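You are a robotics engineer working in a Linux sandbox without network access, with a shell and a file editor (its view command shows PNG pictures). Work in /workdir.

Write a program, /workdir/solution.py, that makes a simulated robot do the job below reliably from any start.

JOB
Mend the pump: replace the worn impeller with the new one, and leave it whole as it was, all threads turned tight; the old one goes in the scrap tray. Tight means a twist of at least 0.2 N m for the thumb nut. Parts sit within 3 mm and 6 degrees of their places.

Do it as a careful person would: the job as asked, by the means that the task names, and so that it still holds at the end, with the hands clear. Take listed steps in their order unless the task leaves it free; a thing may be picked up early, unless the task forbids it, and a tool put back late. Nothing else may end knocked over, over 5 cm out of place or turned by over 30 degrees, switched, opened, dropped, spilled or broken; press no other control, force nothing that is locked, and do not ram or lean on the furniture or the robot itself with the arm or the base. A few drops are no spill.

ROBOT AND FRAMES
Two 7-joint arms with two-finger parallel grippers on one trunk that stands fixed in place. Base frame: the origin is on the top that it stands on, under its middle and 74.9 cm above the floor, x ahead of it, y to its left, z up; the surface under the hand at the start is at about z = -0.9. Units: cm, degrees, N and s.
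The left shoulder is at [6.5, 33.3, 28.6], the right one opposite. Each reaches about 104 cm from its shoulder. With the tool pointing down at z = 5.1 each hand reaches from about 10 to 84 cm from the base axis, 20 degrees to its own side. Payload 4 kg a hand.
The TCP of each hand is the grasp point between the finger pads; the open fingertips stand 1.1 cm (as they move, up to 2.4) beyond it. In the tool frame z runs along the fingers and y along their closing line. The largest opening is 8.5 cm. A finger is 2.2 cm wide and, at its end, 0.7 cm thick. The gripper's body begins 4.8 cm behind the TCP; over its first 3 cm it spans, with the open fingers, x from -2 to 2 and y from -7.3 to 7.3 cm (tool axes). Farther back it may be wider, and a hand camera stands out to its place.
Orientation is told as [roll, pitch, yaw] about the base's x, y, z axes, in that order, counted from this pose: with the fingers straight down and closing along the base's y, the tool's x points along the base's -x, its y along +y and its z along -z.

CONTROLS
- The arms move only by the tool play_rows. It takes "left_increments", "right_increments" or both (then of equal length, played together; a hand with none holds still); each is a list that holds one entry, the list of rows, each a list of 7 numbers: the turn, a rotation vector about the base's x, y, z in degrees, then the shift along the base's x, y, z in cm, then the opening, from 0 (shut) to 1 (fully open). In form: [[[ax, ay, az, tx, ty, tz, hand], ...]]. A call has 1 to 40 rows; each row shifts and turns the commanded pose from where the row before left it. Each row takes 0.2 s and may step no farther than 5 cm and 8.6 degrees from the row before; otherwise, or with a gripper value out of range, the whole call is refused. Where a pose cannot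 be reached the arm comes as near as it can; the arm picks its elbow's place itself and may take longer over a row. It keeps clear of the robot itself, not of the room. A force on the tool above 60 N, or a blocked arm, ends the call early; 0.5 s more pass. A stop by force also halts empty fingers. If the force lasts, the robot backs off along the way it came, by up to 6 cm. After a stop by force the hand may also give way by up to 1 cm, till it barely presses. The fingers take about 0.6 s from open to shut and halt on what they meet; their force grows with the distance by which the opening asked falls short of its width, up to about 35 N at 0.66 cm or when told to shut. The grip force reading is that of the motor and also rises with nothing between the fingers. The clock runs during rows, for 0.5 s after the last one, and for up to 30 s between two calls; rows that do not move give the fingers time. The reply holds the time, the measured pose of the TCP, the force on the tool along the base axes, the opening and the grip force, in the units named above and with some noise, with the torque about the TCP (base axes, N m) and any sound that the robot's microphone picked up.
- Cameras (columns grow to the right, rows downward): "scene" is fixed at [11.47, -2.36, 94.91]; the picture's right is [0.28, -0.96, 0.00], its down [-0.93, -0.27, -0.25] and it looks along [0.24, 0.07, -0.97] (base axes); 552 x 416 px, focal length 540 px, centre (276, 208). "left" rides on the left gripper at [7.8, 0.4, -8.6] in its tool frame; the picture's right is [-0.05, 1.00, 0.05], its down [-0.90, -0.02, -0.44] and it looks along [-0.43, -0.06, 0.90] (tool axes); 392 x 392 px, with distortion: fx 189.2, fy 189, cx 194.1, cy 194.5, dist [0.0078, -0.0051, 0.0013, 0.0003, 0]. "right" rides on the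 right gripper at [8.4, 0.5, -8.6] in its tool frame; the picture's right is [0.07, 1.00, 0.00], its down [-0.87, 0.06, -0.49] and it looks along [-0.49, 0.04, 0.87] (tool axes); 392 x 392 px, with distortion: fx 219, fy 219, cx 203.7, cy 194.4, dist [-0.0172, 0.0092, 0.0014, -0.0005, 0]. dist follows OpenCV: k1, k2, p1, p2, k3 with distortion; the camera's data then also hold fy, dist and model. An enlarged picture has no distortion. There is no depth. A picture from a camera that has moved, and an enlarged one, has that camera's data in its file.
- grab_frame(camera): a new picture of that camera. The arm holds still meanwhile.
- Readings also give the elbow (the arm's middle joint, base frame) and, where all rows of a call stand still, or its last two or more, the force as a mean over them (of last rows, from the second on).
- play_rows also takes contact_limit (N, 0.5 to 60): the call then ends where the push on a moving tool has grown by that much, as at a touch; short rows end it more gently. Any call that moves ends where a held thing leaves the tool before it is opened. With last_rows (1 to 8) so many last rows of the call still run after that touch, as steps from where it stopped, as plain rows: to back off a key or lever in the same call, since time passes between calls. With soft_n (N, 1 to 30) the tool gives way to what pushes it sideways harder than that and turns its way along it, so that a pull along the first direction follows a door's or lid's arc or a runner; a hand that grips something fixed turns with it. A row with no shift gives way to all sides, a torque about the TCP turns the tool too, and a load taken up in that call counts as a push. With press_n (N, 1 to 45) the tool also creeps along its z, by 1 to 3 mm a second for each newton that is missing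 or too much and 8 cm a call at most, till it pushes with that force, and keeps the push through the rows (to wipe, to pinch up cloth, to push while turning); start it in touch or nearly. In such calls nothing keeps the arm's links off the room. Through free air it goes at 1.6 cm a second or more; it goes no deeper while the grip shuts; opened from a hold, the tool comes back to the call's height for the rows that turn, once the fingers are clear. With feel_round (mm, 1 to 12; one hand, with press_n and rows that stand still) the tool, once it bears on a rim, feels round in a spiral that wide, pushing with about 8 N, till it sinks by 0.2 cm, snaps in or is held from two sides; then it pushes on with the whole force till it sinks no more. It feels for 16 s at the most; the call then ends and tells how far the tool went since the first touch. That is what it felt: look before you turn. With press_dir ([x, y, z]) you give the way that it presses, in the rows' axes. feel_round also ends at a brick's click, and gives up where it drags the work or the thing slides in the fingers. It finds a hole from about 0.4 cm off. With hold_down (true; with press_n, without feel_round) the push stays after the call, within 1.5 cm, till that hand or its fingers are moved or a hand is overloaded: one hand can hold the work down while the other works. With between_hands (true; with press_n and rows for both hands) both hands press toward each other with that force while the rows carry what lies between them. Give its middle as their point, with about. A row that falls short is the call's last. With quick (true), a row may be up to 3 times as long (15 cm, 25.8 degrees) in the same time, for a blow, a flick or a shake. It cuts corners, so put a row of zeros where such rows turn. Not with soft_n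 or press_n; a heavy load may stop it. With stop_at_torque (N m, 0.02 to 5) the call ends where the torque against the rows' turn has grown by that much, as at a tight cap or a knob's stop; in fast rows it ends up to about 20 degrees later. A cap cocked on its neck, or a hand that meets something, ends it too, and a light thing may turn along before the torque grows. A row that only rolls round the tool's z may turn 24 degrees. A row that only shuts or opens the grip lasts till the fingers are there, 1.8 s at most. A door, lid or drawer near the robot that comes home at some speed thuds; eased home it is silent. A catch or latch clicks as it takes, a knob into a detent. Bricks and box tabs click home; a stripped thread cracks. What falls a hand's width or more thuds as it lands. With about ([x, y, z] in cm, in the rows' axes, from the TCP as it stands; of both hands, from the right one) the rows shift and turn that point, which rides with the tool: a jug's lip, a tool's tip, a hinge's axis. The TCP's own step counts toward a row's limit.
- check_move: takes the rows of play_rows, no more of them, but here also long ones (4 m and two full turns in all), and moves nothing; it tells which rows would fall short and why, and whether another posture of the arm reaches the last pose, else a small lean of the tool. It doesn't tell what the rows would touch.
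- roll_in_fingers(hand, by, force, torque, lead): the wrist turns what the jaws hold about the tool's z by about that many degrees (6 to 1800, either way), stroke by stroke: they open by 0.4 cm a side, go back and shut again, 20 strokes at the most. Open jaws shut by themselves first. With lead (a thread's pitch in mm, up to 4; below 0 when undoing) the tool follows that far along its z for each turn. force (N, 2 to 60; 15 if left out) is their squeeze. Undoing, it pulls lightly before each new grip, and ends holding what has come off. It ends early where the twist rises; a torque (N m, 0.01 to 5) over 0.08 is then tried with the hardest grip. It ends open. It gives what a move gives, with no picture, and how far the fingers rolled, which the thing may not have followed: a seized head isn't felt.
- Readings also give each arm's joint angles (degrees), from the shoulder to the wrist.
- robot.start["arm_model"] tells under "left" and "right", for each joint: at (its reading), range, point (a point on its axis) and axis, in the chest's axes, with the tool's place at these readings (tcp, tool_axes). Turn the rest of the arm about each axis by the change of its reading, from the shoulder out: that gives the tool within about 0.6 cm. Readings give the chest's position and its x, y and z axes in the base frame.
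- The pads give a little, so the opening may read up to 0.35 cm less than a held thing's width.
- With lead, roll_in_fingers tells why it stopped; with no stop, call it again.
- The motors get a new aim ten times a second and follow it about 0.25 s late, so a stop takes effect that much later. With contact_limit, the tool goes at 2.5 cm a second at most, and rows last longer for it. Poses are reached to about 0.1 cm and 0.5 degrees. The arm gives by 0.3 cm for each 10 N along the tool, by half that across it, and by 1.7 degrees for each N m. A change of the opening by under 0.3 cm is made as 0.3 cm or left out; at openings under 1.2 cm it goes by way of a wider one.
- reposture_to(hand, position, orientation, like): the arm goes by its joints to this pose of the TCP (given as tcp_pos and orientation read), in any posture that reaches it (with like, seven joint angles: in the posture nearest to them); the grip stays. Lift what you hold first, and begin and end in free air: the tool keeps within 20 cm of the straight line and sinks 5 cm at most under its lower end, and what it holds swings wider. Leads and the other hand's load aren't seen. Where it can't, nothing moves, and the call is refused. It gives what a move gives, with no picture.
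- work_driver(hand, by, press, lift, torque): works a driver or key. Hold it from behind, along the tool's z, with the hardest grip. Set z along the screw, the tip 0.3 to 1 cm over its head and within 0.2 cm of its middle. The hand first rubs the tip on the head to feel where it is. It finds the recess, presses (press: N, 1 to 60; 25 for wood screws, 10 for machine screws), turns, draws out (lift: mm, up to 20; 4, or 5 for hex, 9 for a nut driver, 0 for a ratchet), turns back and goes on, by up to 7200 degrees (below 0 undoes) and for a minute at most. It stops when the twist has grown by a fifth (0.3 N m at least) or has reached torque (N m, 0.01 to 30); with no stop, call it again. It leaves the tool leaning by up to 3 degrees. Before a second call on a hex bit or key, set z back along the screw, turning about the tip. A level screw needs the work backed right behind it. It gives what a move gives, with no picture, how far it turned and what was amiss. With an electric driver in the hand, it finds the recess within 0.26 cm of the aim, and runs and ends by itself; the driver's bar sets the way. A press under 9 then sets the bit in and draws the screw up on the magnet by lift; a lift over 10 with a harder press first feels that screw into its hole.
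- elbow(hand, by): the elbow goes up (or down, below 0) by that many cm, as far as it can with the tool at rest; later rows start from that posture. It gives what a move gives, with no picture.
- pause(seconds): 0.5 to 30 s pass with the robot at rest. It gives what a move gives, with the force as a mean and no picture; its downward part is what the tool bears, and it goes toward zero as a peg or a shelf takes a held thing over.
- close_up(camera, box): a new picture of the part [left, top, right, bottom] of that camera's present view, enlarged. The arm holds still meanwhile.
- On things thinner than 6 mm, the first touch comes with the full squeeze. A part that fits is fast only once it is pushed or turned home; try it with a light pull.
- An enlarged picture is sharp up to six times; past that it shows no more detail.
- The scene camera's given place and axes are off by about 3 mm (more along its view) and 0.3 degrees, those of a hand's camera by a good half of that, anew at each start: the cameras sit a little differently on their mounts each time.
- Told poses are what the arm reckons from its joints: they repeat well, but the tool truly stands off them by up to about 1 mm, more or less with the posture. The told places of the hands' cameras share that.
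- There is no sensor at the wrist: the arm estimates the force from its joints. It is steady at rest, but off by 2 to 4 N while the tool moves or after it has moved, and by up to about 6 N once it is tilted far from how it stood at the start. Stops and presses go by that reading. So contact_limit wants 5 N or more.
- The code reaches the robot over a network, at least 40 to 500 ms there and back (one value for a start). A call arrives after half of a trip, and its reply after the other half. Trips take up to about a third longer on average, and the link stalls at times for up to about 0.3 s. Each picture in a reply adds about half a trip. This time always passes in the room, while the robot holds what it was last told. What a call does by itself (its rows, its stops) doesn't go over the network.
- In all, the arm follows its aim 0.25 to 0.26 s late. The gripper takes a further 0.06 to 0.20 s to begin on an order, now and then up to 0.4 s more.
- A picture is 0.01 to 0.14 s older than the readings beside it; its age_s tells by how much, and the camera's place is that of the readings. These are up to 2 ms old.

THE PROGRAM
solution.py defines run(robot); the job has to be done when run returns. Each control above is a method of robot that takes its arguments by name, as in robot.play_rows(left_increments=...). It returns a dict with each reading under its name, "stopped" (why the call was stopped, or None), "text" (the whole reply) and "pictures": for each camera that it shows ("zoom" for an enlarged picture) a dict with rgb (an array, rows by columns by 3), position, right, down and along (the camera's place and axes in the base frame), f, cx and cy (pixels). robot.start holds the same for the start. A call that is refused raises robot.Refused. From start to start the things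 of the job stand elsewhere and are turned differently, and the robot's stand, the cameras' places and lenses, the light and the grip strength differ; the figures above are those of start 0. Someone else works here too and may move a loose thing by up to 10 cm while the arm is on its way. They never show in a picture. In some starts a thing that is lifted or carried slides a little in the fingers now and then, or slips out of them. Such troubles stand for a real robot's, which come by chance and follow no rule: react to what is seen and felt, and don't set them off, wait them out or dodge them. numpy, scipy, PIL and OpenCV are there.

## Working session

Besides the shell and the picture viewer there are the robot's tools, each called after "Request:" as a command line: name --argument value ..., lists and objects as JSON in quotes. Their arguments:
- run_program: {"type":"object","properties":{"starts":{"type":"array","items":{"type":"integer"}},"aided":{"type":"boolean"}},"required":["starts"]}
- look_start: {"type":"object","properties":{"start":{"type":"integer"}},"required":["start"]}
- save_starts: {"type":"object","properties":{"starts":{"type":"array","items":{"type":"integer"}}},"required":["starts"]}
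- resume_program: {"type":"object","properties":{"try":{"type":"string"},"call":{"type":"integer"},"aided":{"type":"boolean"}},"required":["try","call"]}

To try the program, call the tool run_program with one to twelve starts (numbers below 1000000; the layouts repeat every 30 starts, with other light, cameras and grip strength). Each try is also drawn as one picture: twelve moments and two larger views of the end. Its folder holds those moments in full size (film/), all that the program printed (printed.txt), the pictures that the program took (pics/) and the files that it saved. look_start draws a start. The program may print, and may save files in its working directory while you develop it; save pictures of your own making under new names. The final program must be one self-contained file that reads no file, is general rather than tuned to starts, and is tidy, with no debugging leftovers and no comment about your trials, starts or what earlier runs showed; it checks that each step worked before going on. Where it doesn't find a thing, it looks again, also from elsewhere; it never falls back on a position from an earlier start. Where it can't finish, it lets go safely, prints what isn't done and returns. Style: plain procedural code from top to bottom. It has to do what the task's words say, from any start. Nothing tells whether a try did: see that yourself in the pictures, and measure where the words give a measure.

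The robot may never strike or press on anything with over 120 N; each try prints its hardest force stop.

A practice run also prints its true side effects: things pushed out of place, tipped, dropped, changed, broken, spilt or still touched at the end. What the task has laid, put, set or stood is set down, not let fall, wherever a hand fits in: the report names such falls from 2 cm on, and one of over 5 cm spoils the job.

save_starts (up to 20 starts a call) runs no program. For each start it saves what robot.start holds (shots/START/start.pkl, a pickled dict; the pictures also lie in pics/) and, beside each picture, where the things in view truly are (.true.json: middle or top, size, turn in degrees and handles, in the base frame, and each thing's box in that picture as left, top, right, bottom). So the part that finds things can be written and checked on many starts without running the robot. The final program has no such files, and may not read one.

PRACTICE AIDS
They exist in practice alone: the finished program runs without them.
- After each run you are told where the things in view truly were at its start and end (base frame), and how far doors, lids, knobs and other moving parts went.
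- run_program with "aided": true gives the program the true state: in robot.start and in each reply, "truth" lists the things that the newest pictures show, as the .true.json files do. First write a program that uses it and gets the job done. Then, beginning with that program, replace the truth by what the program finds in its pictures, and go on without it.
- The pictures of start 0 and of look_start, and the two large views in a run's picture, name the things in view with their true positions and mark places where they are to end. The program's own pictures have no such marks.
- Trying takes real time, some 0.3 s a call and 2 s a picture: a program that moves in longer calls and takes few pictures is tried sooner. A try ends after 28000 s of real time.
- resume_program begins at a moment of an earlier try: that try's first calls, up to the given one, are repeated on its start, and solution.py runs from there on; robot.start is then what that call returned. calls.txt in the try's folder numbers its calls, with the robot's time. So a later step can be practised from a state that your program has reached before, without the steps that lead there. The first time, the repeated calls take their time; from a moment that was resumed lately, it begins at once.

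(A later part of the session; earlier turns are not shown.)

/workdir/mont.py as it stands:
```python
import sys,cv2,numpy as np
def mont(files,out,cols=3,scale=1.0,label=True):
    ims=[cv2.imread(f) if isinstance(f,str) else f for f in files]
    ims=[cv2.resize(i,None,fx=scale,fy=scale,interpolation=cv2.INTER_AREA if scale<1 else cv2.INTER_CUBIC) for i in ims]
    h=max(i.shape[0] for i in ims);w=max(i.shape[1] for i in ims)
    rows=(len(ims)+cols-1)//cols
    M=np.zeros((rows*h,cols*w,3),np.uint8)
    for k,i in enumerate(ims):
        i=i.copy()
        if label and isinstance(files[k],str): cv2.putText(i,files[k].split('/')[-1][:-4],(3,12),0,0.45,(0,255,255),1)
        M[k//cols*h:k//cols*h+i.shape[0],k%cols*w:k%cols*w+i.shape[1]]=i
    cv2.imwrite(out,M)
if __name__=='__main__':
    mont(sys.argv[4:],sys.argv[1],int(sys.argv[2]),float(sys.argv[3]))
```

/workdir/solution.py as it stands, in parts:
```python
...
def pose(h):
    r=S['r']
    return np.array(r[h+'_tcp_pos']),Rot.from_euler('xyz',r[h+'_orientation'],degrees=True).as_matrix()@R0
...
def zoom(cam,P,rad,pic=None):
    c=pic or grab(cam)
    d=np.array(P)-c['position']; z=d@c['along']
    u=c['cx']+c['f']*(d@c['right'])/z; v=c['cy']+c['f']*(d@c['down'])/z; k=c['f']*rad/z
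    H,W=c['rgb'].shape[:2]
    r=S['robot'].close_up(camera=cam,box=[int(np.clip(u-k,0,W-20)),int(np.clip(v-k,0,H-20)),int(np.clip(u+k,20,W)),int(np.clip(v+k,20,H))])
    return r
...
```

View /workdir/v.png

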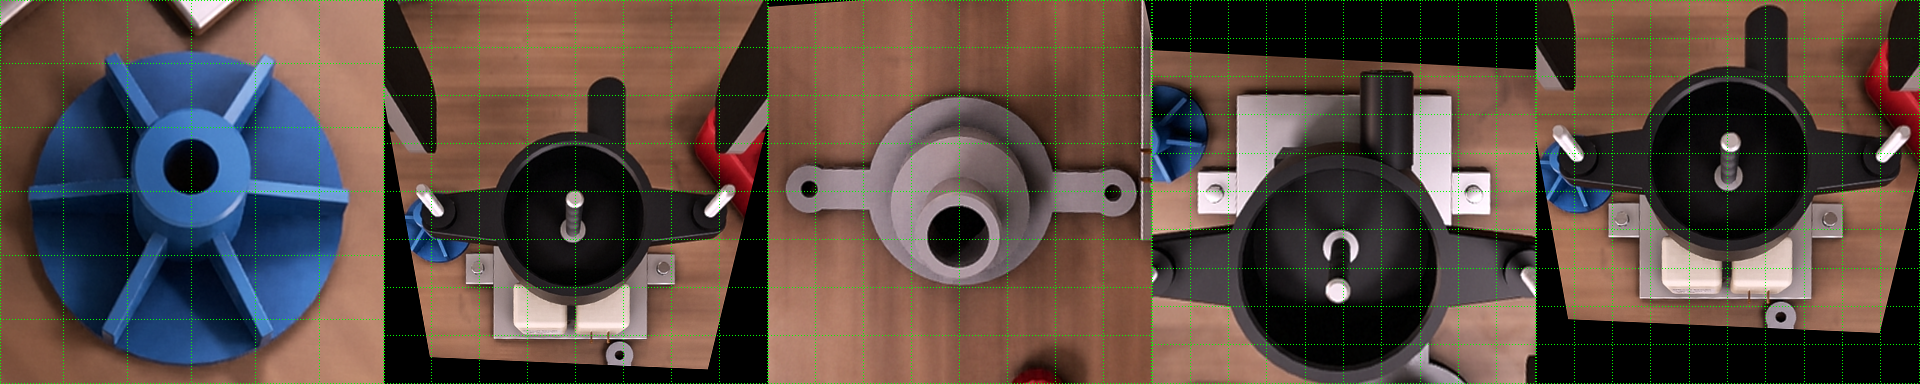

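```bash
cd /workdir && mkdir -p src && cat > src/a_head.py <<'E'
"""Mend the pump: take it apart, swap the impeller and build it up again.

Lengths are in cm and angles in degrees. A part's pose is the middle of its
foot and a rotation. Part sizes are nominal; the true scale is measured.
"""
from itertools import combinations
from types import SimpleNamespace

import cv2
import numpy as np
from scipy import ndimage
from scipy.spatial.transform import Rotation

UP = np.array([0.0, 0.0, 1.0])
FINGERS_DOWN = np.diag([-1.0, 1.0, -1.0])
SIDE = {"left": 1, "right": -1}
OTHER = {"left": "right", "right": "left"}
FULL_OPENING = 8.5
UPPER_ARM, FOREARM, WRIST_TO_TCP = 42.1, 31.4, 31.0
NEAREST, FARTHEST = 26.5, 72.3      # wrist from shoulder
TALLEST = 31.0                      # of the things that stand about
MAP_X = np.arange(-12.0, 116.0)
MAP_Y = np.arange(-70.0, 71.0)

STUD = 6.35                         # from the pump's axis
PUMP_HEIGHT = 14.39
PITCH = 0.08
TIGHT = 0.35                        # N m, with a margin over the 0.2 asked for

# profile: half section (radius, height); edges: its corners that show as circles;
# width, tips: where the fingers hold it; seat: height of its foot in the pump;
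# entry: how far above the seat it first meets the pump;
# rests: tilts and foot heights at which it can lie.
SHAPES = {
    "nut": SimpleNamespace(
        profile=[(.29, 0), (.69, 0), (.69, .42), (1.16, .42), (1.24, .54), (1.24, 1.39),
                 (1.16, 1.5), (.29, 1.5)],
        edges=[0, 1, 2, 4, 5, 6, 7], radius=1.25, height=1.5, width=2.5, tips=.3,
        seat=9.17, entry=1.05, rests=[(0, 0), (180, 1.5), (90, 1.24)]),
    "cover": SimpleNamespace(
        profile=[(2.4, 0), (3.93, 0), (3.93, .43), (2.73, .45), (2.72, 2.41), (1.4, 3.33),
                 (1.4, 5.15), (1.51, 5.25), (1.51, 5.58), (1.43, 5.69), (1.05, 5.69),
                 (1.05, 3.1), (2.4, 2.2)],
        edges=[0, 1, 2, 3, 4, 5, 8, 9, 10], radius=3.95, height=5.69, width=3.02, tips=3.55,
        seat=8.7, entry=1.55, rests=[(0, 0), (115, 3.74)]),
    "ring": SimpleNamespace(
        profile=[(1.82, 0), (3.25, 0), (3.25, .6), (3.91, .6), (3.93, .87), (2.26, .87),
                 (2.26, 1.87), (2.2, 1.97), (1.82, 1.97)],
        edges=[0, 1, 3, 4, 7, 8], radius=3.95, height=1.97, width=4.5, tips=1.03,
        seat=7.83, entry=.65, rests=[(0, 0), (180, 1.97)]),
    "cap": SimpleNamespace(
        profile=[(.42, 0), (.88, 0), (.88, 1.35), (.69, 1.5), (0, 1.5), (0, 1), (.42, 1)],
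        edges=[0, 1, 2, 3], radius=.9, height=1.5, width=1.75, tips=.2,
        seat=9.03, entry=.85, rests=[(0, 0), (180, 1.5), (90, .88)]),
    "impeller": SimpleNamespace(
        profile=[(.42, 0), (2.52, 0), (2.52, .25), (.88, .25), (.88, 2.17), (.82, 2.25),
                 (.39, 2.25)],
        edges=[0, 1, 2, 4, 6], radius=2.55, height=2.25, width=1.75, tips=1.35,
        seat=6.72, entry=3.15, rests=[(0, 0), (180, 2.25), (140, 2.25)]),
}


# ---------------------------------------------------------------- geometry

def turn(vector):
    return Rotation.from_rotvec(vector, degrees=True).as_matrix()


def spin(yaw):
    return turn([0, 0, yaw])


def heading(vector):
    return np.degrees(np.arctan2(vector[1], vector[0]))


def wrap(angle, period=360):
    return (angle + period / 2) % period - period / 2


def tilt_of(rot):
    return np.degrees(np.arccos(np.clip(rot[2, 2], -1, 1)))


def lean_and_yaw(rot):
    """Split a rotation into a yaw and then a lean (a level rotation vector)."""
    axis = np.cross(UP, rot[:, 2])
    size = np.linalg.norm(axis)
    lean = (axis / size if size > 1e-9 else np.array([1.0, 0, 0])) * tilt_of(rot)
    return lean, heading((turn(-lean) @ rot)[:, 0])


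def tip_length(opening):
    """How far the fingertips stand beyond the TCP."""
    return np.sqrt(5.715 ** 2 - (opening / 2 - 0.6) ** 2) - 3.315


def require(condition, complaint):
    if not condition:
        raise RuntimeError(complaint)


E
cat > src/b_vision.py <<'E'
# ------------------------------------------------------------------ vision

def project(view, points):
    """Pixel columns and rows of points; far outside for points behind the camera."""
    axes = np.array([view["right"], view["down"], view["along"]], np.float32)
    local = (np.asarray(points) - view["position"]).astype(np.float32) @ axes.T
    depth = np.maximum(local[..., 2], 1e-2)
    x, y = local[..., 0] / depth, local[..., 1] / depth
    if "dist" in view:
        r2 = np.minimum(x * x + y * y, 2.5)
        gain = 1 + view["dist"][0] * r2 + view["dist"][1] * r2 * r2
        x, y = x * gain, y * gain
    u = np.clip(view["cx"] - 0.5 + view["f"] * x, -9999, 9999)
    v = np.clip(view["cy"] - 0.5 + view.get("fy", view["f"]) * y, -9999, 9999)
    return np.float32(u), np.float32(v)


def sample(image, view, points):
    """The image's values at a two-dimensional array of points; zero outside it."""
    return cv2.remap(np.float32(image), *project(view, points), cv2.INTER_LINEAR)


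def edge_field(view, blur):
    """Edge strength and direction (as a doubled angle), evened out for contrast."""
    if "edges" not in view:
        image = cv2.GaussianBlur(np.sqrt(np.float32(view["rgb"]) + 10), (0, 0), 1.1)
        gx, gy = cv2.Sobel(image, -1, 1, 0) / 8, cv2.Sobel(image, -1, 0, 1) / 8
        xx, xy, yy = (gx * gx).sum(2), (gx * gy).sum(2), (gy * gy).sum(2)
        level = 2 * cv2.GaussianBlur(xx + yy, (0, 0), 3.3) + 0.07 ** 2
        view["edges"] = np.dstack([(xx - yy) / level, 2 * xy / level])
    if blur < 0.5:
        return view["edges"]
    return cv2.GaussianBlur(view["edges"], (0, 0), blur) * np.float32(np.hypot(1, blur / 1.2))


def arc(x, radius, height, start=0, span=360, count=48):
    angle = np.radians(start + span * (np.arange(count) + 0.5) / count)
    cos, sin = np.cos(angle), np.sin(angle)
    return np.c_[x + radius * cos, radius * sin, height + 0 * cos, -sin, cos, 0 * cos]


def segment(start, end, count):
    start, end = np.array(start, float), np.array(end, float)
    along = np.tile((end - start) / np.linalg.norm(end - start), (count, 1))
    return np.c_[np.linspace(start, end, count + 2)[1:-1], along]


def outline(kind, eye):
    """Points and tangents of the edges that an eye sees, in the part's frame."""
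    if kind == "closed pump":
        nuts = [np.array([x, 0, 0.52]) for x in (STUD, -STUD)]
        return np.vstack([outline("cover", eye)[:-COVER_EYE_POINTS]]
                         + [outline("nut", eye - at) + np.r_[at, 0, 0, 0] for at in nuts])
    shape = SHAPES[kind]
    lines = [arc(0, *shape.profile[i]) for i in shape.edges]
    for (r0, z0), (r1, z1) in zip(shape.profile, shape.profile[1:]):
        if abs(r0 - r1) < 0.02 and z1 - z0 > 0.8 and np.hypot(*eye[:2]) > 2 * r0:
            graze = np.degrees(np.arccos(r0 / np.hypot(*eye[:2])))
            for side in (graze, -graze):
                foot = spin(heading(eye) + side) @ [r0, 0, 0]
                lines.append(segment(foot + z0 * UP, foot + z1 * UP, 6))
    if kind == "impeller":
        lines += [segment(spin(a) @ [1, y, 1.2], spin(a) @ [2.5, y, 1.0], 6)
                  for a in range(0, 360, 60) for y in (0.1, -0.1)]
    if kind == "cover":
        lines += [segment([x * 3.9, y, .45], [x * 5.7, y, .45], 10)
                  for x in (1, -1) for y in (0.82, -0.82)]
    lines = np.vstack(lines)
    solid = cv2.fillPoly(np.zeros((400, 300), np.uint8),
                         [np.int32(np.round(np.array(shape.profile) * 50)) + [0, 5]], 1)
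    solid = cv2.erode(solid, np.ones((3, 3), np.uint8))
    rays = eye - lines[:, :3]
    rays /= np.linalg.norm(rays, axis=1)[:, None]
    way = lines[:, None, :3] + rays[:, None] * np.geomspace(0.06, 8, 50)[:, None]
    rows = np.clip(np.int32(way[..., 2] * 50 + 5.5), 0, 399)
    columns = np.clip(np.int32(np.hypot(way[..., 0], way[..., 1]) * 50 + 0.5), 0, 299)
    lines = lines[~solid[rows, columns].any(1)]
    if kind == "cover":
        count = COVER_EYE_POINTS // 4
        lines = np.vstack([lines, arc(STUD, .37, .5, count=count), arc(-STUD, .37, .5, count=count),
                           arc(STUD, 1, .45, -110, 220, count), arc(-STUD, 1, .45, 70, 220, count)])
    return lines


def seen_edges(view, kind, scale, pos, rot):
    """Edge points about pos that this view shows, and the field's value on a true edge."""
    lines = outline(kind, rot.T @ (view["position"] - pos) / scale)
    points, tangents = scale * lines[:, :3] @ rot.T, lines[:, 3:] @ rot.T
    u, v = project(view, pos + points)
    u2, v2 = project(view, pos + points + 0.05 * tangents)
    angle = 2 * np.arctan2(v2 - v, u2 - u)
    rows, columns = view["rgb"].shape[:2]
    shown = (u > 2) & (u < columns - 3) & (v > 2) & (v < rows - 3)
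    if "tool" in view:
        tcp, axes, opening = view["tool"]
        eye, ends = (view["position"] - tcp) @ axes, (pos + points - tcp) @ axes
        way = np.linspace(eye + 0 * ends, ends, 60)
        y = abs(way[..., 1]) - opening / 2
        shown &= ~((abs(way[..., 0]) < 1.15) & (y > -0.03) & (y < 1.3)
                   & (way[..., 2] < tip_length(opening))).any(0)
    return points[shown], -np.c_[np.cos(angle), np.sin(angle)][shown]


def agreement(view, field, points, expected):
    """For each row of points, how well they lie on edges of the right direction."""
    if len(expected) < 20:
        return np.zeros(len(points))
    return np.einsum("ijk,jk->i", sample(field, view, points), expected) / len(expected)


def pixels_per_cm(view, point):
    return view["f"] / max(1.0, (point - view["position"]) @ view["along"])


def fit(views, kind, scale, pos, rot, shift, twist=(0, 0, 0), growth=0.0, mount=0.0, axes=None):
    """Refine a pose by a shrinking random search.

    shift and twist (along axes), growth and mount are the expected errors of
    the position, the rotation, the scale and the camera's place on the hand.
    """
    axes = np.eye(3) if axes is None else axes
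    random = np.random.default_rng(0)
    prior = np.r_[shift, twist, growth, mount, mount].astype(float)
    free = prior > 0
    middle = np.array([0, 0, SHAPES[kind].height / 2 if kind in SHAPES else 0]) * scale
    centre = pos + rot @ middle
    mean, spread = np.zeros(9), np.diag(prior[free] ** 2)
    for blur in (0.12, 0.06, 0.03, 0.012, 0):
        turned = turn(axes @ mean[3:6])
        now = centre + axes @ mean[:3] - turned @ rot @ middle
        edges = [seen_edges(view, kind, scale, now, turned @ rot) for view in views]
        fields = [edge_field(view, blur * pixels_per_cm(view, centre)) for view in views]
        for _ in range(4):
            tries = np.tile(mean, (200, 1))
            tries[1:, free] = random.multivariate_normal(mean[free], spread, 199)
            turns = turn(tries[:, 3:6] @ axes.T) * (1 + tries[:, 6, None, None])
            scores = np.zeros(len(tries))
            for view, field, (points, expected) in zip(views, fields, edges):
                centres = centre + tries[:, :3] @ axes.T
                if mount:
                    centres = centres - tries[:, 7:] @ view["tool"][1][:, :2].T
                moved = (points @ turned - rot @ middle) @ turns.transpose(0, 2, 1)
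                scores += agreement(view, field, moved + centres[:, None], expected) / len(views)
            order = np.argsort(0.004 * ((tries[:, free] / prior[free]) ** 2).sum(1) - scores)
            steps = tries[order[:20]][:, free] - mean[free]
            spread = 0.3 * spread + 0.8 * steps.T @ steps / len(steps)
            mean = tries[order[:10]].mean(0)
    rot = turn(axes @ mean[3:6]) @ rot
    return SimpleNamespace(pos=centre + axes @ mean[:3] - rot @ middle * (1 + mean[6]), rot=rot,
                           scale=scale * (1 + mean[6]), mount=mean[7:], score=scores[order[0]])


def sweep(view, kind, scale, guesses, span):
    """The best of some poses, each shifted level over a grid of +-span."""
    steps = np.linspace(-span, span, 2 * int(span / 0.15) + 1)
    shifts = np.array([(x, y, 0) for x in steps for y in steps])
    field = edge_field(view, 0.08 * pixels_per_cm(view, guesses[0][0]))
    best = (-np.inf, None, None)
    for pos, rot in guesses:
        points, expected = seen_edges(view, kind, scale, pos, rot)
        scores = agreement(view, field, pos + shifts[:, None] + points, expected)
        if scores.max() > best[0]:
            best = (scores.max(), pos + shifts[scores.argmax()], rot)
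    return best[1:]


def tint(view):
    """Log ratios red to green and green to blue, and the brightness."""
    image = cv2.GaussianBlur(np.float32(view["rgb"]), (0, 0), 0.8)
    logs = np.log(image + 8)
    return logs[..., 0] - logs[..., 1], logs[..., 1] - logs[..., 2], image.max(2)


def colour_mask(view, colour):
    red, green, light = tint(view)
    if colour == "red":
        return (red > 0.8) & (green < 0.45 * red) & (light > 40)
    if colour == "blue":
        return (red + green < -0.55) & (red < -0.15) & (light > 25)
    if colour == "yellow":
        return (green > 0.6) & (red > 0) & (red < 0.7) & (light > 60)
    if colour == "brown":
        return (red > 0.15) & (red < 0.8) & (green > 0) & (green < 0.6)
    return (abs(red) < 0.22) & (abs(green) < 0.25) & (light > 55)


E
cat > src/c_motion.py <<'E'
# --------------------------------------------------------- arms and cameras

def order(job, control, **arguments):
    """Call a control of the robot and keep its readings."""
    job.now = getattr(job.robot, control)(**arguments)
    job.sounds += str(job.now.get("heard", ""))
    return job.now


def tool(job, hand):
    angles = Rotation.from_euler("xyz", job.now[hand + "_orientation"], degrees=True)
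    return np.array(job.now[hand + "_tcp_pos"], float), angles.as_matrix() @ FINGERS_DOWN


def shoulder(job, hand):
    model = job.robot.start["arm_model"][hand]["point"]
    return np.array([model[0][0], model[0][1], model[1][2]]) + job.robot.start["chest position"]


def corrected(job, camera, picture):
    """A picture with its camera's measured place and, for a hand's, the fingers' pose."""
    view = dict(picture)
    if camera in SIDE:
        tcp, axes = tool(job, camera)
        view["position"] = view["position"] + axes @ job.mount_error[camera]
        view["tool"] = (tcp, axes, job.now[camera + "_width"])
    return view


def wide_view(job, camera):
    return corrected(job, camera, job.robot.grab_frame(camera=camera)["pictures"][camera])


def close_view(job, camera, point, radius):
    """An enlarged picture of the ball about a point."""
    view = dict(job.first_views[camera])
    if camera in SIDE:
        (tcp0, axes0, _), (tcp, axes) = view["tool"], tool(job, camera)
        view["position"] = tcp + axes @ axes0.T @ (view["position"] - tcp0)
        for name in ("right", "down", "along"):
            view[name] = axes @ axes0.T @ view[name]
    rows, columns = view["rgb"].shape[:2]
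    half = np.clip(radius * pixels_per_cm(view, point), 20, rows / 2)
    u, v = project(view, point)
    u, v = np.clip(u, half, columns - half), np.clip(v, half, rows - half)
    box = [int(u - half), int(v - half), int(u + half), int(v + half)]
    return corrected(job, camera, job.robot.close_up(camera=camera, box=box)["pictures"]["zoom"])


def row(job, hand, shift=(0, 0, 0), rotation=(0, 0, 0)):
    return [float(x) for x in (*rotation, *shift, job.opening[hand] / FULL_OPENING)]


def play(job, hand, rows, **options):
    """Play rows with one hand; give the reason if they were stopped."""
    for first in range(0, len(rows), 40):
        increments = {hand + "_increments": [rows[first:first + 40]]}
        reply = order(job, "play_rows", **increments, **options)
        if job.held and job.held.hand == hand and reply[hand + "_width"] < 0.5:
            job.held.part.lost, job.held = True, None
            raise RuntimeError("the part slipped out of the fingers")
        if reply["stopped"]:
            return reply["stopped"]
    return ""


def set_opening(job, hand, opening):
    job.opening[hand] = min(opening, FULL_OPENING)
    play(job, hand, [row(job, hand)] * 2)


def poses_between(job, hand, start, goal):
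    """Poses that lead round the shoulder, with the yaw that keeps the wrist in its range."""
    base = shoulder(job, hand)
    (lean0, yaw0), (lean1, yaw1) = (lean_and_yaw(axes @ FINGERS_DOWN) for _, axes in (start, goal))
    from_base, to_base = start[0] - base, goal[0] - base
    swing = wrap(heading(to_base) - heading(from_base))
    yaw = wrap(yaw1 - yaw0)
    if abs(yaw) > 10 or abs(swing) > 10:
        wrist = -SIDE[hand] * job.now[hand + "_joint angles"][6] - swing
        yaw = wrap(wrist + yaw) - wrist
    count = int(max(np.linalg.norm(goal[0] - start[0]) / 3.3,
                    (abs(yaw) + np.linalg.norm(lean1 - lean0)) / 8)) + 1
    unswung = spin(-swing) @ to_base
    return [(base + spin(t * swing) @ (from_base + t * (unswung - from_base)),
             turn(lean0 + t * (lean1 - lean0)) @ spin(yaw0 + t * yaw) @ FINGERS_DOWN)
            for t in np.linspace(0, 1, count + 1)]


def follow(job, hand, poses):
    """Move through poses, the first of which is the present one."""
    rows = []
    for (pos0, axes0), (pos1, axes1) in zip(poses, poses[1:]):
        rotation = Rotation.from_matrix(axes1 @ axes0.T).as_rotvec(degrees=True)
        count = int(np.ceil(max(np.linalg.norm(pos1 - pos0) / 4.2, np.linalg.norm(rotation) / 8.5)
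                            - 1e-6))
        if count:
            rows += [row(job, hand, (pos1 - pos0) / count, rotation / count)] * count
    stopped = play(job, hand, rows + [row(job, hand)])
    require(not stopped, f"the {hand} arm was stopped on its way: {stopped}")
    require(np.linalg.norm(tool(job, hand)[0] - poses[-1][0]) < 1.0, f"the {hand} arm fell short")


def move(job, hand, pos, axes):
    follow(job, hand, poses_between(job, hand, tool(job, hand), (np.array(pos, float), axes)))


def settle(job, hand, pos, axes):
    """Take out the last error of a pose in free air."""
    for _ in range(3):
        now, now_axes = tool(job, hand)
        if np.linalg.norm(now - pos) < 0.06 and np.linalg.norm(now_axes - axes) < 0.012:
            return
        follow(job, hand, [(now, now_axes), (pos, axes)])


def creep(job, hand, shift, limit, step=0.2):
    """Shift slowly till the push has grown by limit; tell whether it has."""
    count = int(np.linalg.norm(shift) / step) + 1
    return bool(play(job, hand, [row(job, hand, shift / count)] * count, contact_limit=limit))


def touch(job, hand, way, depth, expected):
    """Go up to depth along a way till contact; a touch before the expected one is tried twice."""
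    start, gone = tool(job, hand)[0], 0.0
    for _ in range(3):
        touched = creep(job, hand, way * (depth - gone), 6)
        before, gone = gone, (tool(job, hand)[0] - start) @ way
        if not touched or gone > expected - 0.2 or 0 < before > gone - 0.05:
            break
    return touched, gone


def ready_pose(hand, yaw):
    return np.array([33.0, 24 * SIDE[hand], 50]), spin(yaw * SIDE[hand]) @ FINGERS_DOWN


def raise_elbow(job, hand):
    """Bring the elbow back over the line from the shoulder to the wrist if it has swung out."""
    tcp, axes = tool(job, hand)
    base = shoulder(job, hand)
    across = spin(heading(tcp - WRIST_TO_TCP * axes[:, 2] - base))[:, 1]
    if abs((job.now[hand + "_elbow"] - base) @ across) > 9:
        try:
            order(job, "elbow", hand=hand, by=30)
        except job.robot.Refused:
            pass


def stow(job, hand):
    """Lift an arm high over its own foot, out of the other's way."""
    if hand in job.stowed:
        return
    travel(job, hand, *ready_pose(hand, 170))
    move(job, hand, [42, 29 * SIDE[hand], 80], turn([0, -60, 0]) @ ready_pose(hand, 170)[1])
    raise_elbow(job, hand)
    job.stowed.add(hand)


def call_in(job, hand):
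    """Make this hand the working one."""
    stow(job, OTHER[hand])
    if hand in job.stowed:
        move(job, hand, *ready_pose(hand, 170))
        job.stowed.remove(hand)


def travel(job, hand, pos, axes):
    """Go up, over all that stands in the way, and down to a pose."""
    start = tool(job, hand)
    poses = poses_between(job, hand, start, (pos, axes))
    low = min(start[0][2], pos[2])
    needed = np.array([max(low, clear_height(job, hand, *pose)) for pose in poses])
    needed = ndimage.maximum_filter1d(needed, 3)
    needed = np.maximum(needed, [pose[0][2] for pose in poses])
    heights = np.minimum(np.maximum.accumulate(needed), np.maximum.accumulate(needed[::-1])[::-1])
    lifted = [(np.r_[at[:2], min(height, max(at[2], highest_reach(job, hand, at, way)))], way)
              for (at, way), height in zip(poses, heights)]
    follow(job, hand, [start] + lifted + [(pos, axes)])
    raise_elbow(job, hand)


def highest_reach(job, hand, pos, axes):
    wrist = pos - WRIST_TO_TCP * axes[:, 2] - shoulder(job, hand)
    return pos[2] - wrist[2] + np.sqrt(max(0, (FARTHEST + 0.5) ** 2 - wrist[:2] @ wrist[:2]))


E
sed -i 's/^PITCH = 0.08/COVER_EYE_POINTS = 80               # edge points on the ends of the cover'"'"'s ears\nPITCH = 0.08/' src/a_head.py
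cat > dev/x2.py <<'E'
def clear_height(job,hand,pos,axes): return 36
def run(robot):
    job = SimpleNamespace(robot=robot, now=robot.start, sounds="", held=None, stowed=set(),
        opening={h: FULL_OPENING for h in SIDE}, mount_error={h: np.zeros(3) for h in SIDE})
    job.first_views={c:corrected(job,c,p) for c,p in robot.start['pictures'].items()}
    def el(h): print(np.round(job.now[h+'_elbow']).astype(int),int(job.now[h+'_joint angles'][6]),end='|')
    for hand in SIDE:
        travel(job,hand,*ready_pose(hand,0)); wide_view(job,hand); el(hand)
    for hand in SIDE:
        for yaw in (85,170):
            move(job,hand,*ready_pose(hand,yaw)); wide_view(job,hand)
        stow(job,hand); wide_view(job,hand); el(hand)
    wide_view(job,'scene')
E
cat src/[abc]_*.py dev/x2.py > solution.py
```

```text
(no output)
```

Request:
run_program --starts '[1,4,8,20,27,28]'

```text
start 1: the program ran to its end; ended at 26 s after 19 calls; force stops 0; side effects: none; picture: runs/016_start1/film.png
truly, at the start (base frame, cm): impeller middle [6.6, 14.9, 0.7], turned 154.0 degrees; inlet ring middle [20.1, 3.9, 8.5], turned -60.0 degrees; pump cover middle [20.1, 3.9, 11.2], turned -60.0 degrees; thumb nut middle [16.9, 9.4, 9.6], turned -147.0 degrees; thumb nut middle [23.4, -1.7, 9.7], turned 120.0 degrees; scrap top [21.2, -18.8, 0.0], turned -47.0 degrees; linen spray can middle [44.3, -22.3, 9.4], turned -158.0 degrees; leaflet middle [45.5, 9.9, 12.0], turned -73.0 degrees; silk wash bottle middle [26.1, 44.6, 11.0], turned -126.0 degrees; scrap tray middle [21.2, -18.8, 1.0], turned -47.0 degrees
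truly, at the end (base frame, cm): impeller middle [6.6, 14.9, 0.7], turned 154.0 degrees; inlet ring middle [20.1, 3.9, 8.5], turned -60.0 degrees; pump cover middle [20.1, 3.9, 11.2], turned -60.0 degrees; thumb nut middle [16.9, 9.4, 9.6], turned -147.0 degrees; thumb nut middle [23.4, -1.7, 9.7], turned 120.0 degrees; scrap top [21.2, -18.8, 0.0], turned -47.0 degrees
[ 7 37 70] 154|[  5 -33  71] 162|[ 3 42 70] -13|[ -3 -32  70] 6|

start 4: the program ran to its end; ended at 32 s after 19 calls; force stops 0; side effects: none; picture: runs/016_start4/film.png
truly, at the start (base frame, cm): impeller middle [49.4, -6.9, 0.7], turned 96.0 degrees; inlet ring middle [56.7, 9.2, 9.2], turned 13.0 degrees; pump cover middle [56.7, 9.2, 12.1], turned 13.0 degrees; thumb nut middle [50.0, 7.7, 10.4], turned 13.0 degrees; thumb nut middle [63.5, 10.7, 10.5], turned -179.0 degrees; scrap top [71.4, 12.2, -0.1], turned 0.0 degrees; leaflet middle [41.6, 30.6, 12.3], turned 33.0 degrees
truly, at the end (base frame, cm): impeller middle [49.4, -6.9, 0.7], turned 96.0 degrees; inlet ring middle [56.7, 9.2, 9.2], turned 13.0 degrees; pump cover middle [56.7, 9.2, 12.1], turned 13.0 degrees; thumb nut middle [50.0, 7.7, 10.4], turned 13.0 degrees; thumb nut middle [63.5, 10.7, 10.5], turned -179.0 degrees; scrap top [71.4, 12.2, -0.1], turned 0.0 degrees
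[ 6 37 70] 155|[  5 -34  71] 161|[ 3 42 70] -13|[ -1 -37  70] -2|

start 8: the program ran to its end; ended at 24 s after 19 calls; force stops 0; side effects: none; picture: runs/016_start8/film.png
truly, at the start (base frame, cm): impeller middle [25.9, 13.3, 1.0], turned -100.0 degrees; inlet ring middle [30.5, -1.9, 9.2], turned -99.0 degrees; pump cover middle [30.5, -1.9, 12.1], turned -99.0 degrees; retaining cap middle [30.5, -1.9, 10.2], turned -99.0 degrees; thumb nut middle [31.6, 4.8, 10.5], turned 127.0 degrees; thumb nut middle [29.4, -8.7, 10.5], turned 33.0 degrees; worn impeller middle [30.5, -1.9, 8.1], turned -99.0 degrees; scrap top [34.3, -19.6, 0.2], turned -88.0 degrees; linen spray can middle [43.2, 9.2, 9.6], turned 117.0 degrees; laundry detergent middle [44.2, 33.2, 14.1], turned 4.0 degrees; leaflet middle [58.2, -15.4, 13.0], turned -107.0 degrees; scrap tray middle [34.3, -19.6, 1.4], turned -88.0 degrees
truly, at the end (base frame, cm): impeller middle [25.9, 13.3, 1.0], turned -100.0 degrees; inlet ring middle [30.5, -1.9, 9.2], turned -99.0 degrees; pump cover middle [30.5, -1.9, 12.1], turned -99.0 degrees; retaining cap middle [30.5, -1.9, 10.2], turned -99.0 degrees; thumb nut middle [31.6, 4.8, 10.5], turned 127.0 degrees; thumb nut middle [29.4, -8.7, 10.5], turned 33.0 degrees; worn impeller middle [30.5, -1.9, 8.1], turned -99.0 degrees; scrap top [34.3, -19.6, 0.2], turned -88.0 degrees
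[ 5 33 71] 163|[  5 -34  71] 161|[-3 30 70] 10|[ -2 -36  70] -1|

start 20: the program ran to its end; ended at 24 s after 19 calls; force stops 0; side effects: none; picture: runs/016_start20/film.png
truly, at the start (base frame, cm): impeller middle [14.1, 9.4, 0.7], turned -36.0 degrees; inlet ring middle [26.7, -2.4, 9.5], turned -104.0 degrees; pump cover middle [26.7, -2.4, 12.5], turned -104.0 degrees; retaining cap middle [26.7, -2.4, 10.6], turned -104.0 degrees; thumb nut middle [28.4, 4.6, 10.8], turned -63.0 degrees; thumb nut middle [24.9, -9.4, 10.7], turned 43.0 degrees; worn impeller middle [26.7, -2.4, 8.3], turned -104.0 degrees; scrap top [20.1, -21.8, -0.2], turned 159.0 degrees; small spray bottle middle [29.1, 17.6, 10.7], turned 78.0 degrees; leaflet middle [51.5, 1.3, 13.7], turned -93.0 degrees; scrap tray middle [20.1, -21.8, 1.0], turned 159.0 degrees
truly, at the end (base frame, cm): impeller middle [14.1, 9.4, 0.7], turned -36.0 degrees; inlet ring middle [26.7, -2.4, 9.5], turned -104.0 degrees; pump cover middle [26.7, -2.4, 12.5], turned -104.0 degrees; thumb nut middle [28.4, 4.6, 10.8], turned -63.0 degrees; thumb nut middle [24.9, -9.4, 10.7], turned 43.0 degrees
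[ 5 34 71] 162|[  6 -37  70] 155|[-2 33 70] 3|[  3 -42  70] -12|

start 27: the program ran to its end; ended at 26 s after 19 calls; force stops 0; side effects: none; picture: runs/016_start27/film.png
truly, at the start (base frame, cm): impeller middle [44.9, 1.7, 0.9], turned 150.0 degrees; inlet ring middle [61.7, 5.4, 9.1], turned 3.0 degrees; pump cover middle [61.7, 5.4, 12.0], turned 3.0 degrees; thumb nut middle [54.9, 5.0, 10.2], turned 3.0 degrees; thumb nut middle [68.5, 5.8, 10.3], turned -27.0 degrees; scrap top [96.0, -4.3, 0.1], turned 4.0 degrees; leaflet middle [58.9, 30.6, 12.4], turned 7.0 degrees
truly, at the end (base frame, cm): impeller middle [44.9, 1.7, 0.9], turned 150.0 degrees; pump cover middle [61.7, 5.4, 12.0], turned 3.0 degrees; thumb nut middle [54.9, 5.0, 10.2], turned 3.0 degrees; thumb nut middle [68.5, 5.8, 10.3], turned -27.0 degrees; scrap top [96.0, -4.3, 0.1], turned 4.0 degrees
[ 5 33 71] 162|[  5 -34  71] 161|[-3 31 70] 7|[ -1 -37  70] -3|

start 28: the program crashed; ended at 25 s after 17 calls; force stops 1, the hardest at 60 N; side effects: none; picture: runs/016_start28/film.png
truly, at the start (base frame, cm): impeller middle [63.7, -4.6, 0.3], turned 98.0 degrees; inlet ring middle [47.5, -5.6, 8.1], turned 167.0 degrees; pump cover middle [47.5, -5.6, 10.9], turned 167.0 degrees; thumb nut middle [53.7, -7.0, 9.2], turned 167.0 degrees; thumb nut middle [41.2, -4.2, 9.3], turned 119.0 degrees; scrap top [16.7, 7.4, -0.4], turned 138.0 degrees; leaflet middle [42.2, -30.7, 13.3], turned -175.0 degrees; laundry detergent middle [83.4, -21.9, 13.5], turned -127.0 degrees
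truly, at the end (base frame, cm): impeller middle [63.7, -4.6, 0.3], turned 98.0 degrees; inlet ring middle [47.5, -5.6, 8.1], turned 167.0 degrees; pump cover middle [47.5, -5.6, 10.9], turned 167.0 degrees; thumb nut middle [53.7, -7.0, 9.2], turned 167.0 degrees; thumb nut middle [41.2, -4.2, 9.3], turned 119.0 degrees; scrap top [16.7, 7.4, -0.4], turned 138.0 degrees
[ 5 33 71] 162|[  5 -33  71] 163|[-3 32 70] 6|Traceback (most recent call last):
  File "<frozen runpy>", line 203, in _run_module_as_main
  File "<frozen runpy>", line 88, in _run_code
  File "solution.py", line 488, in run
    stow(job,hand); wide_view(job,hand); el(hand)
    ~~~~^^^^^^^^^^
  File "solution.py", line 444, in stow
    move(job, hand, [42, 29 * SIDE[hand], 80], turn([0, -60, 0]) @ ready_pose(hand, 170)[1])
    ~~~~^^^^^^^^^^^^^^^^^^^^^^^^^^^^^^^^^^^^^^^^^^^^^^^^^^^^^^^^^^^^^^^^^^^^^^^^^^^^^^^^^^^^
  File "solution.py", line 394, in move
    follow(job, hand, poses_between(job, hand, tool(job, hand), (np.array(pos, float), axes)))
    ~~~~~~^^^^^^^^^^^^^^^^^^^^^^^^^^^^^^^^^^^^^^^^^^^^^^^^^^^^^^^^^^^^^^^^^^^^^^^^^^^^^^^^^^^^
  File "solution.py", line 389, in follow
    require(not stopped, f"the {hand} arm was stopped on its way: {stopped}")
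    ~~~~~~~^^^^^^^^^^^^^^^^^^^^^^^^^^^^^^^^^^^^^^^^^^^^^^^^^^^^^^^^^^^^^^^^^^
  File "solution.py", line 101, in require
    raise RuntimeError(complaint)
RuntimeError: the right arm was stopped on its way: stopped in row 4 (right hand): the force on the tool passed its limit at 60 N (the readings are from after the stop); the commanded pose is now the measured one
```

```bash
cd /workdir; ls runs | tail -6
```

```text
016_start1
016_start20
016_start27
016_start28
016_start4
016_start8
```

```bash
cd /workdir
python3 mont.py v.png 5 0.7 $(ls runs/016_start28/film/*.png | tail -2) $(ls runs/016_start28/pics/*.png | tail -n +4) runs/016_start4/pics/*scene.png | tail -1
```

```text
(no output)
```

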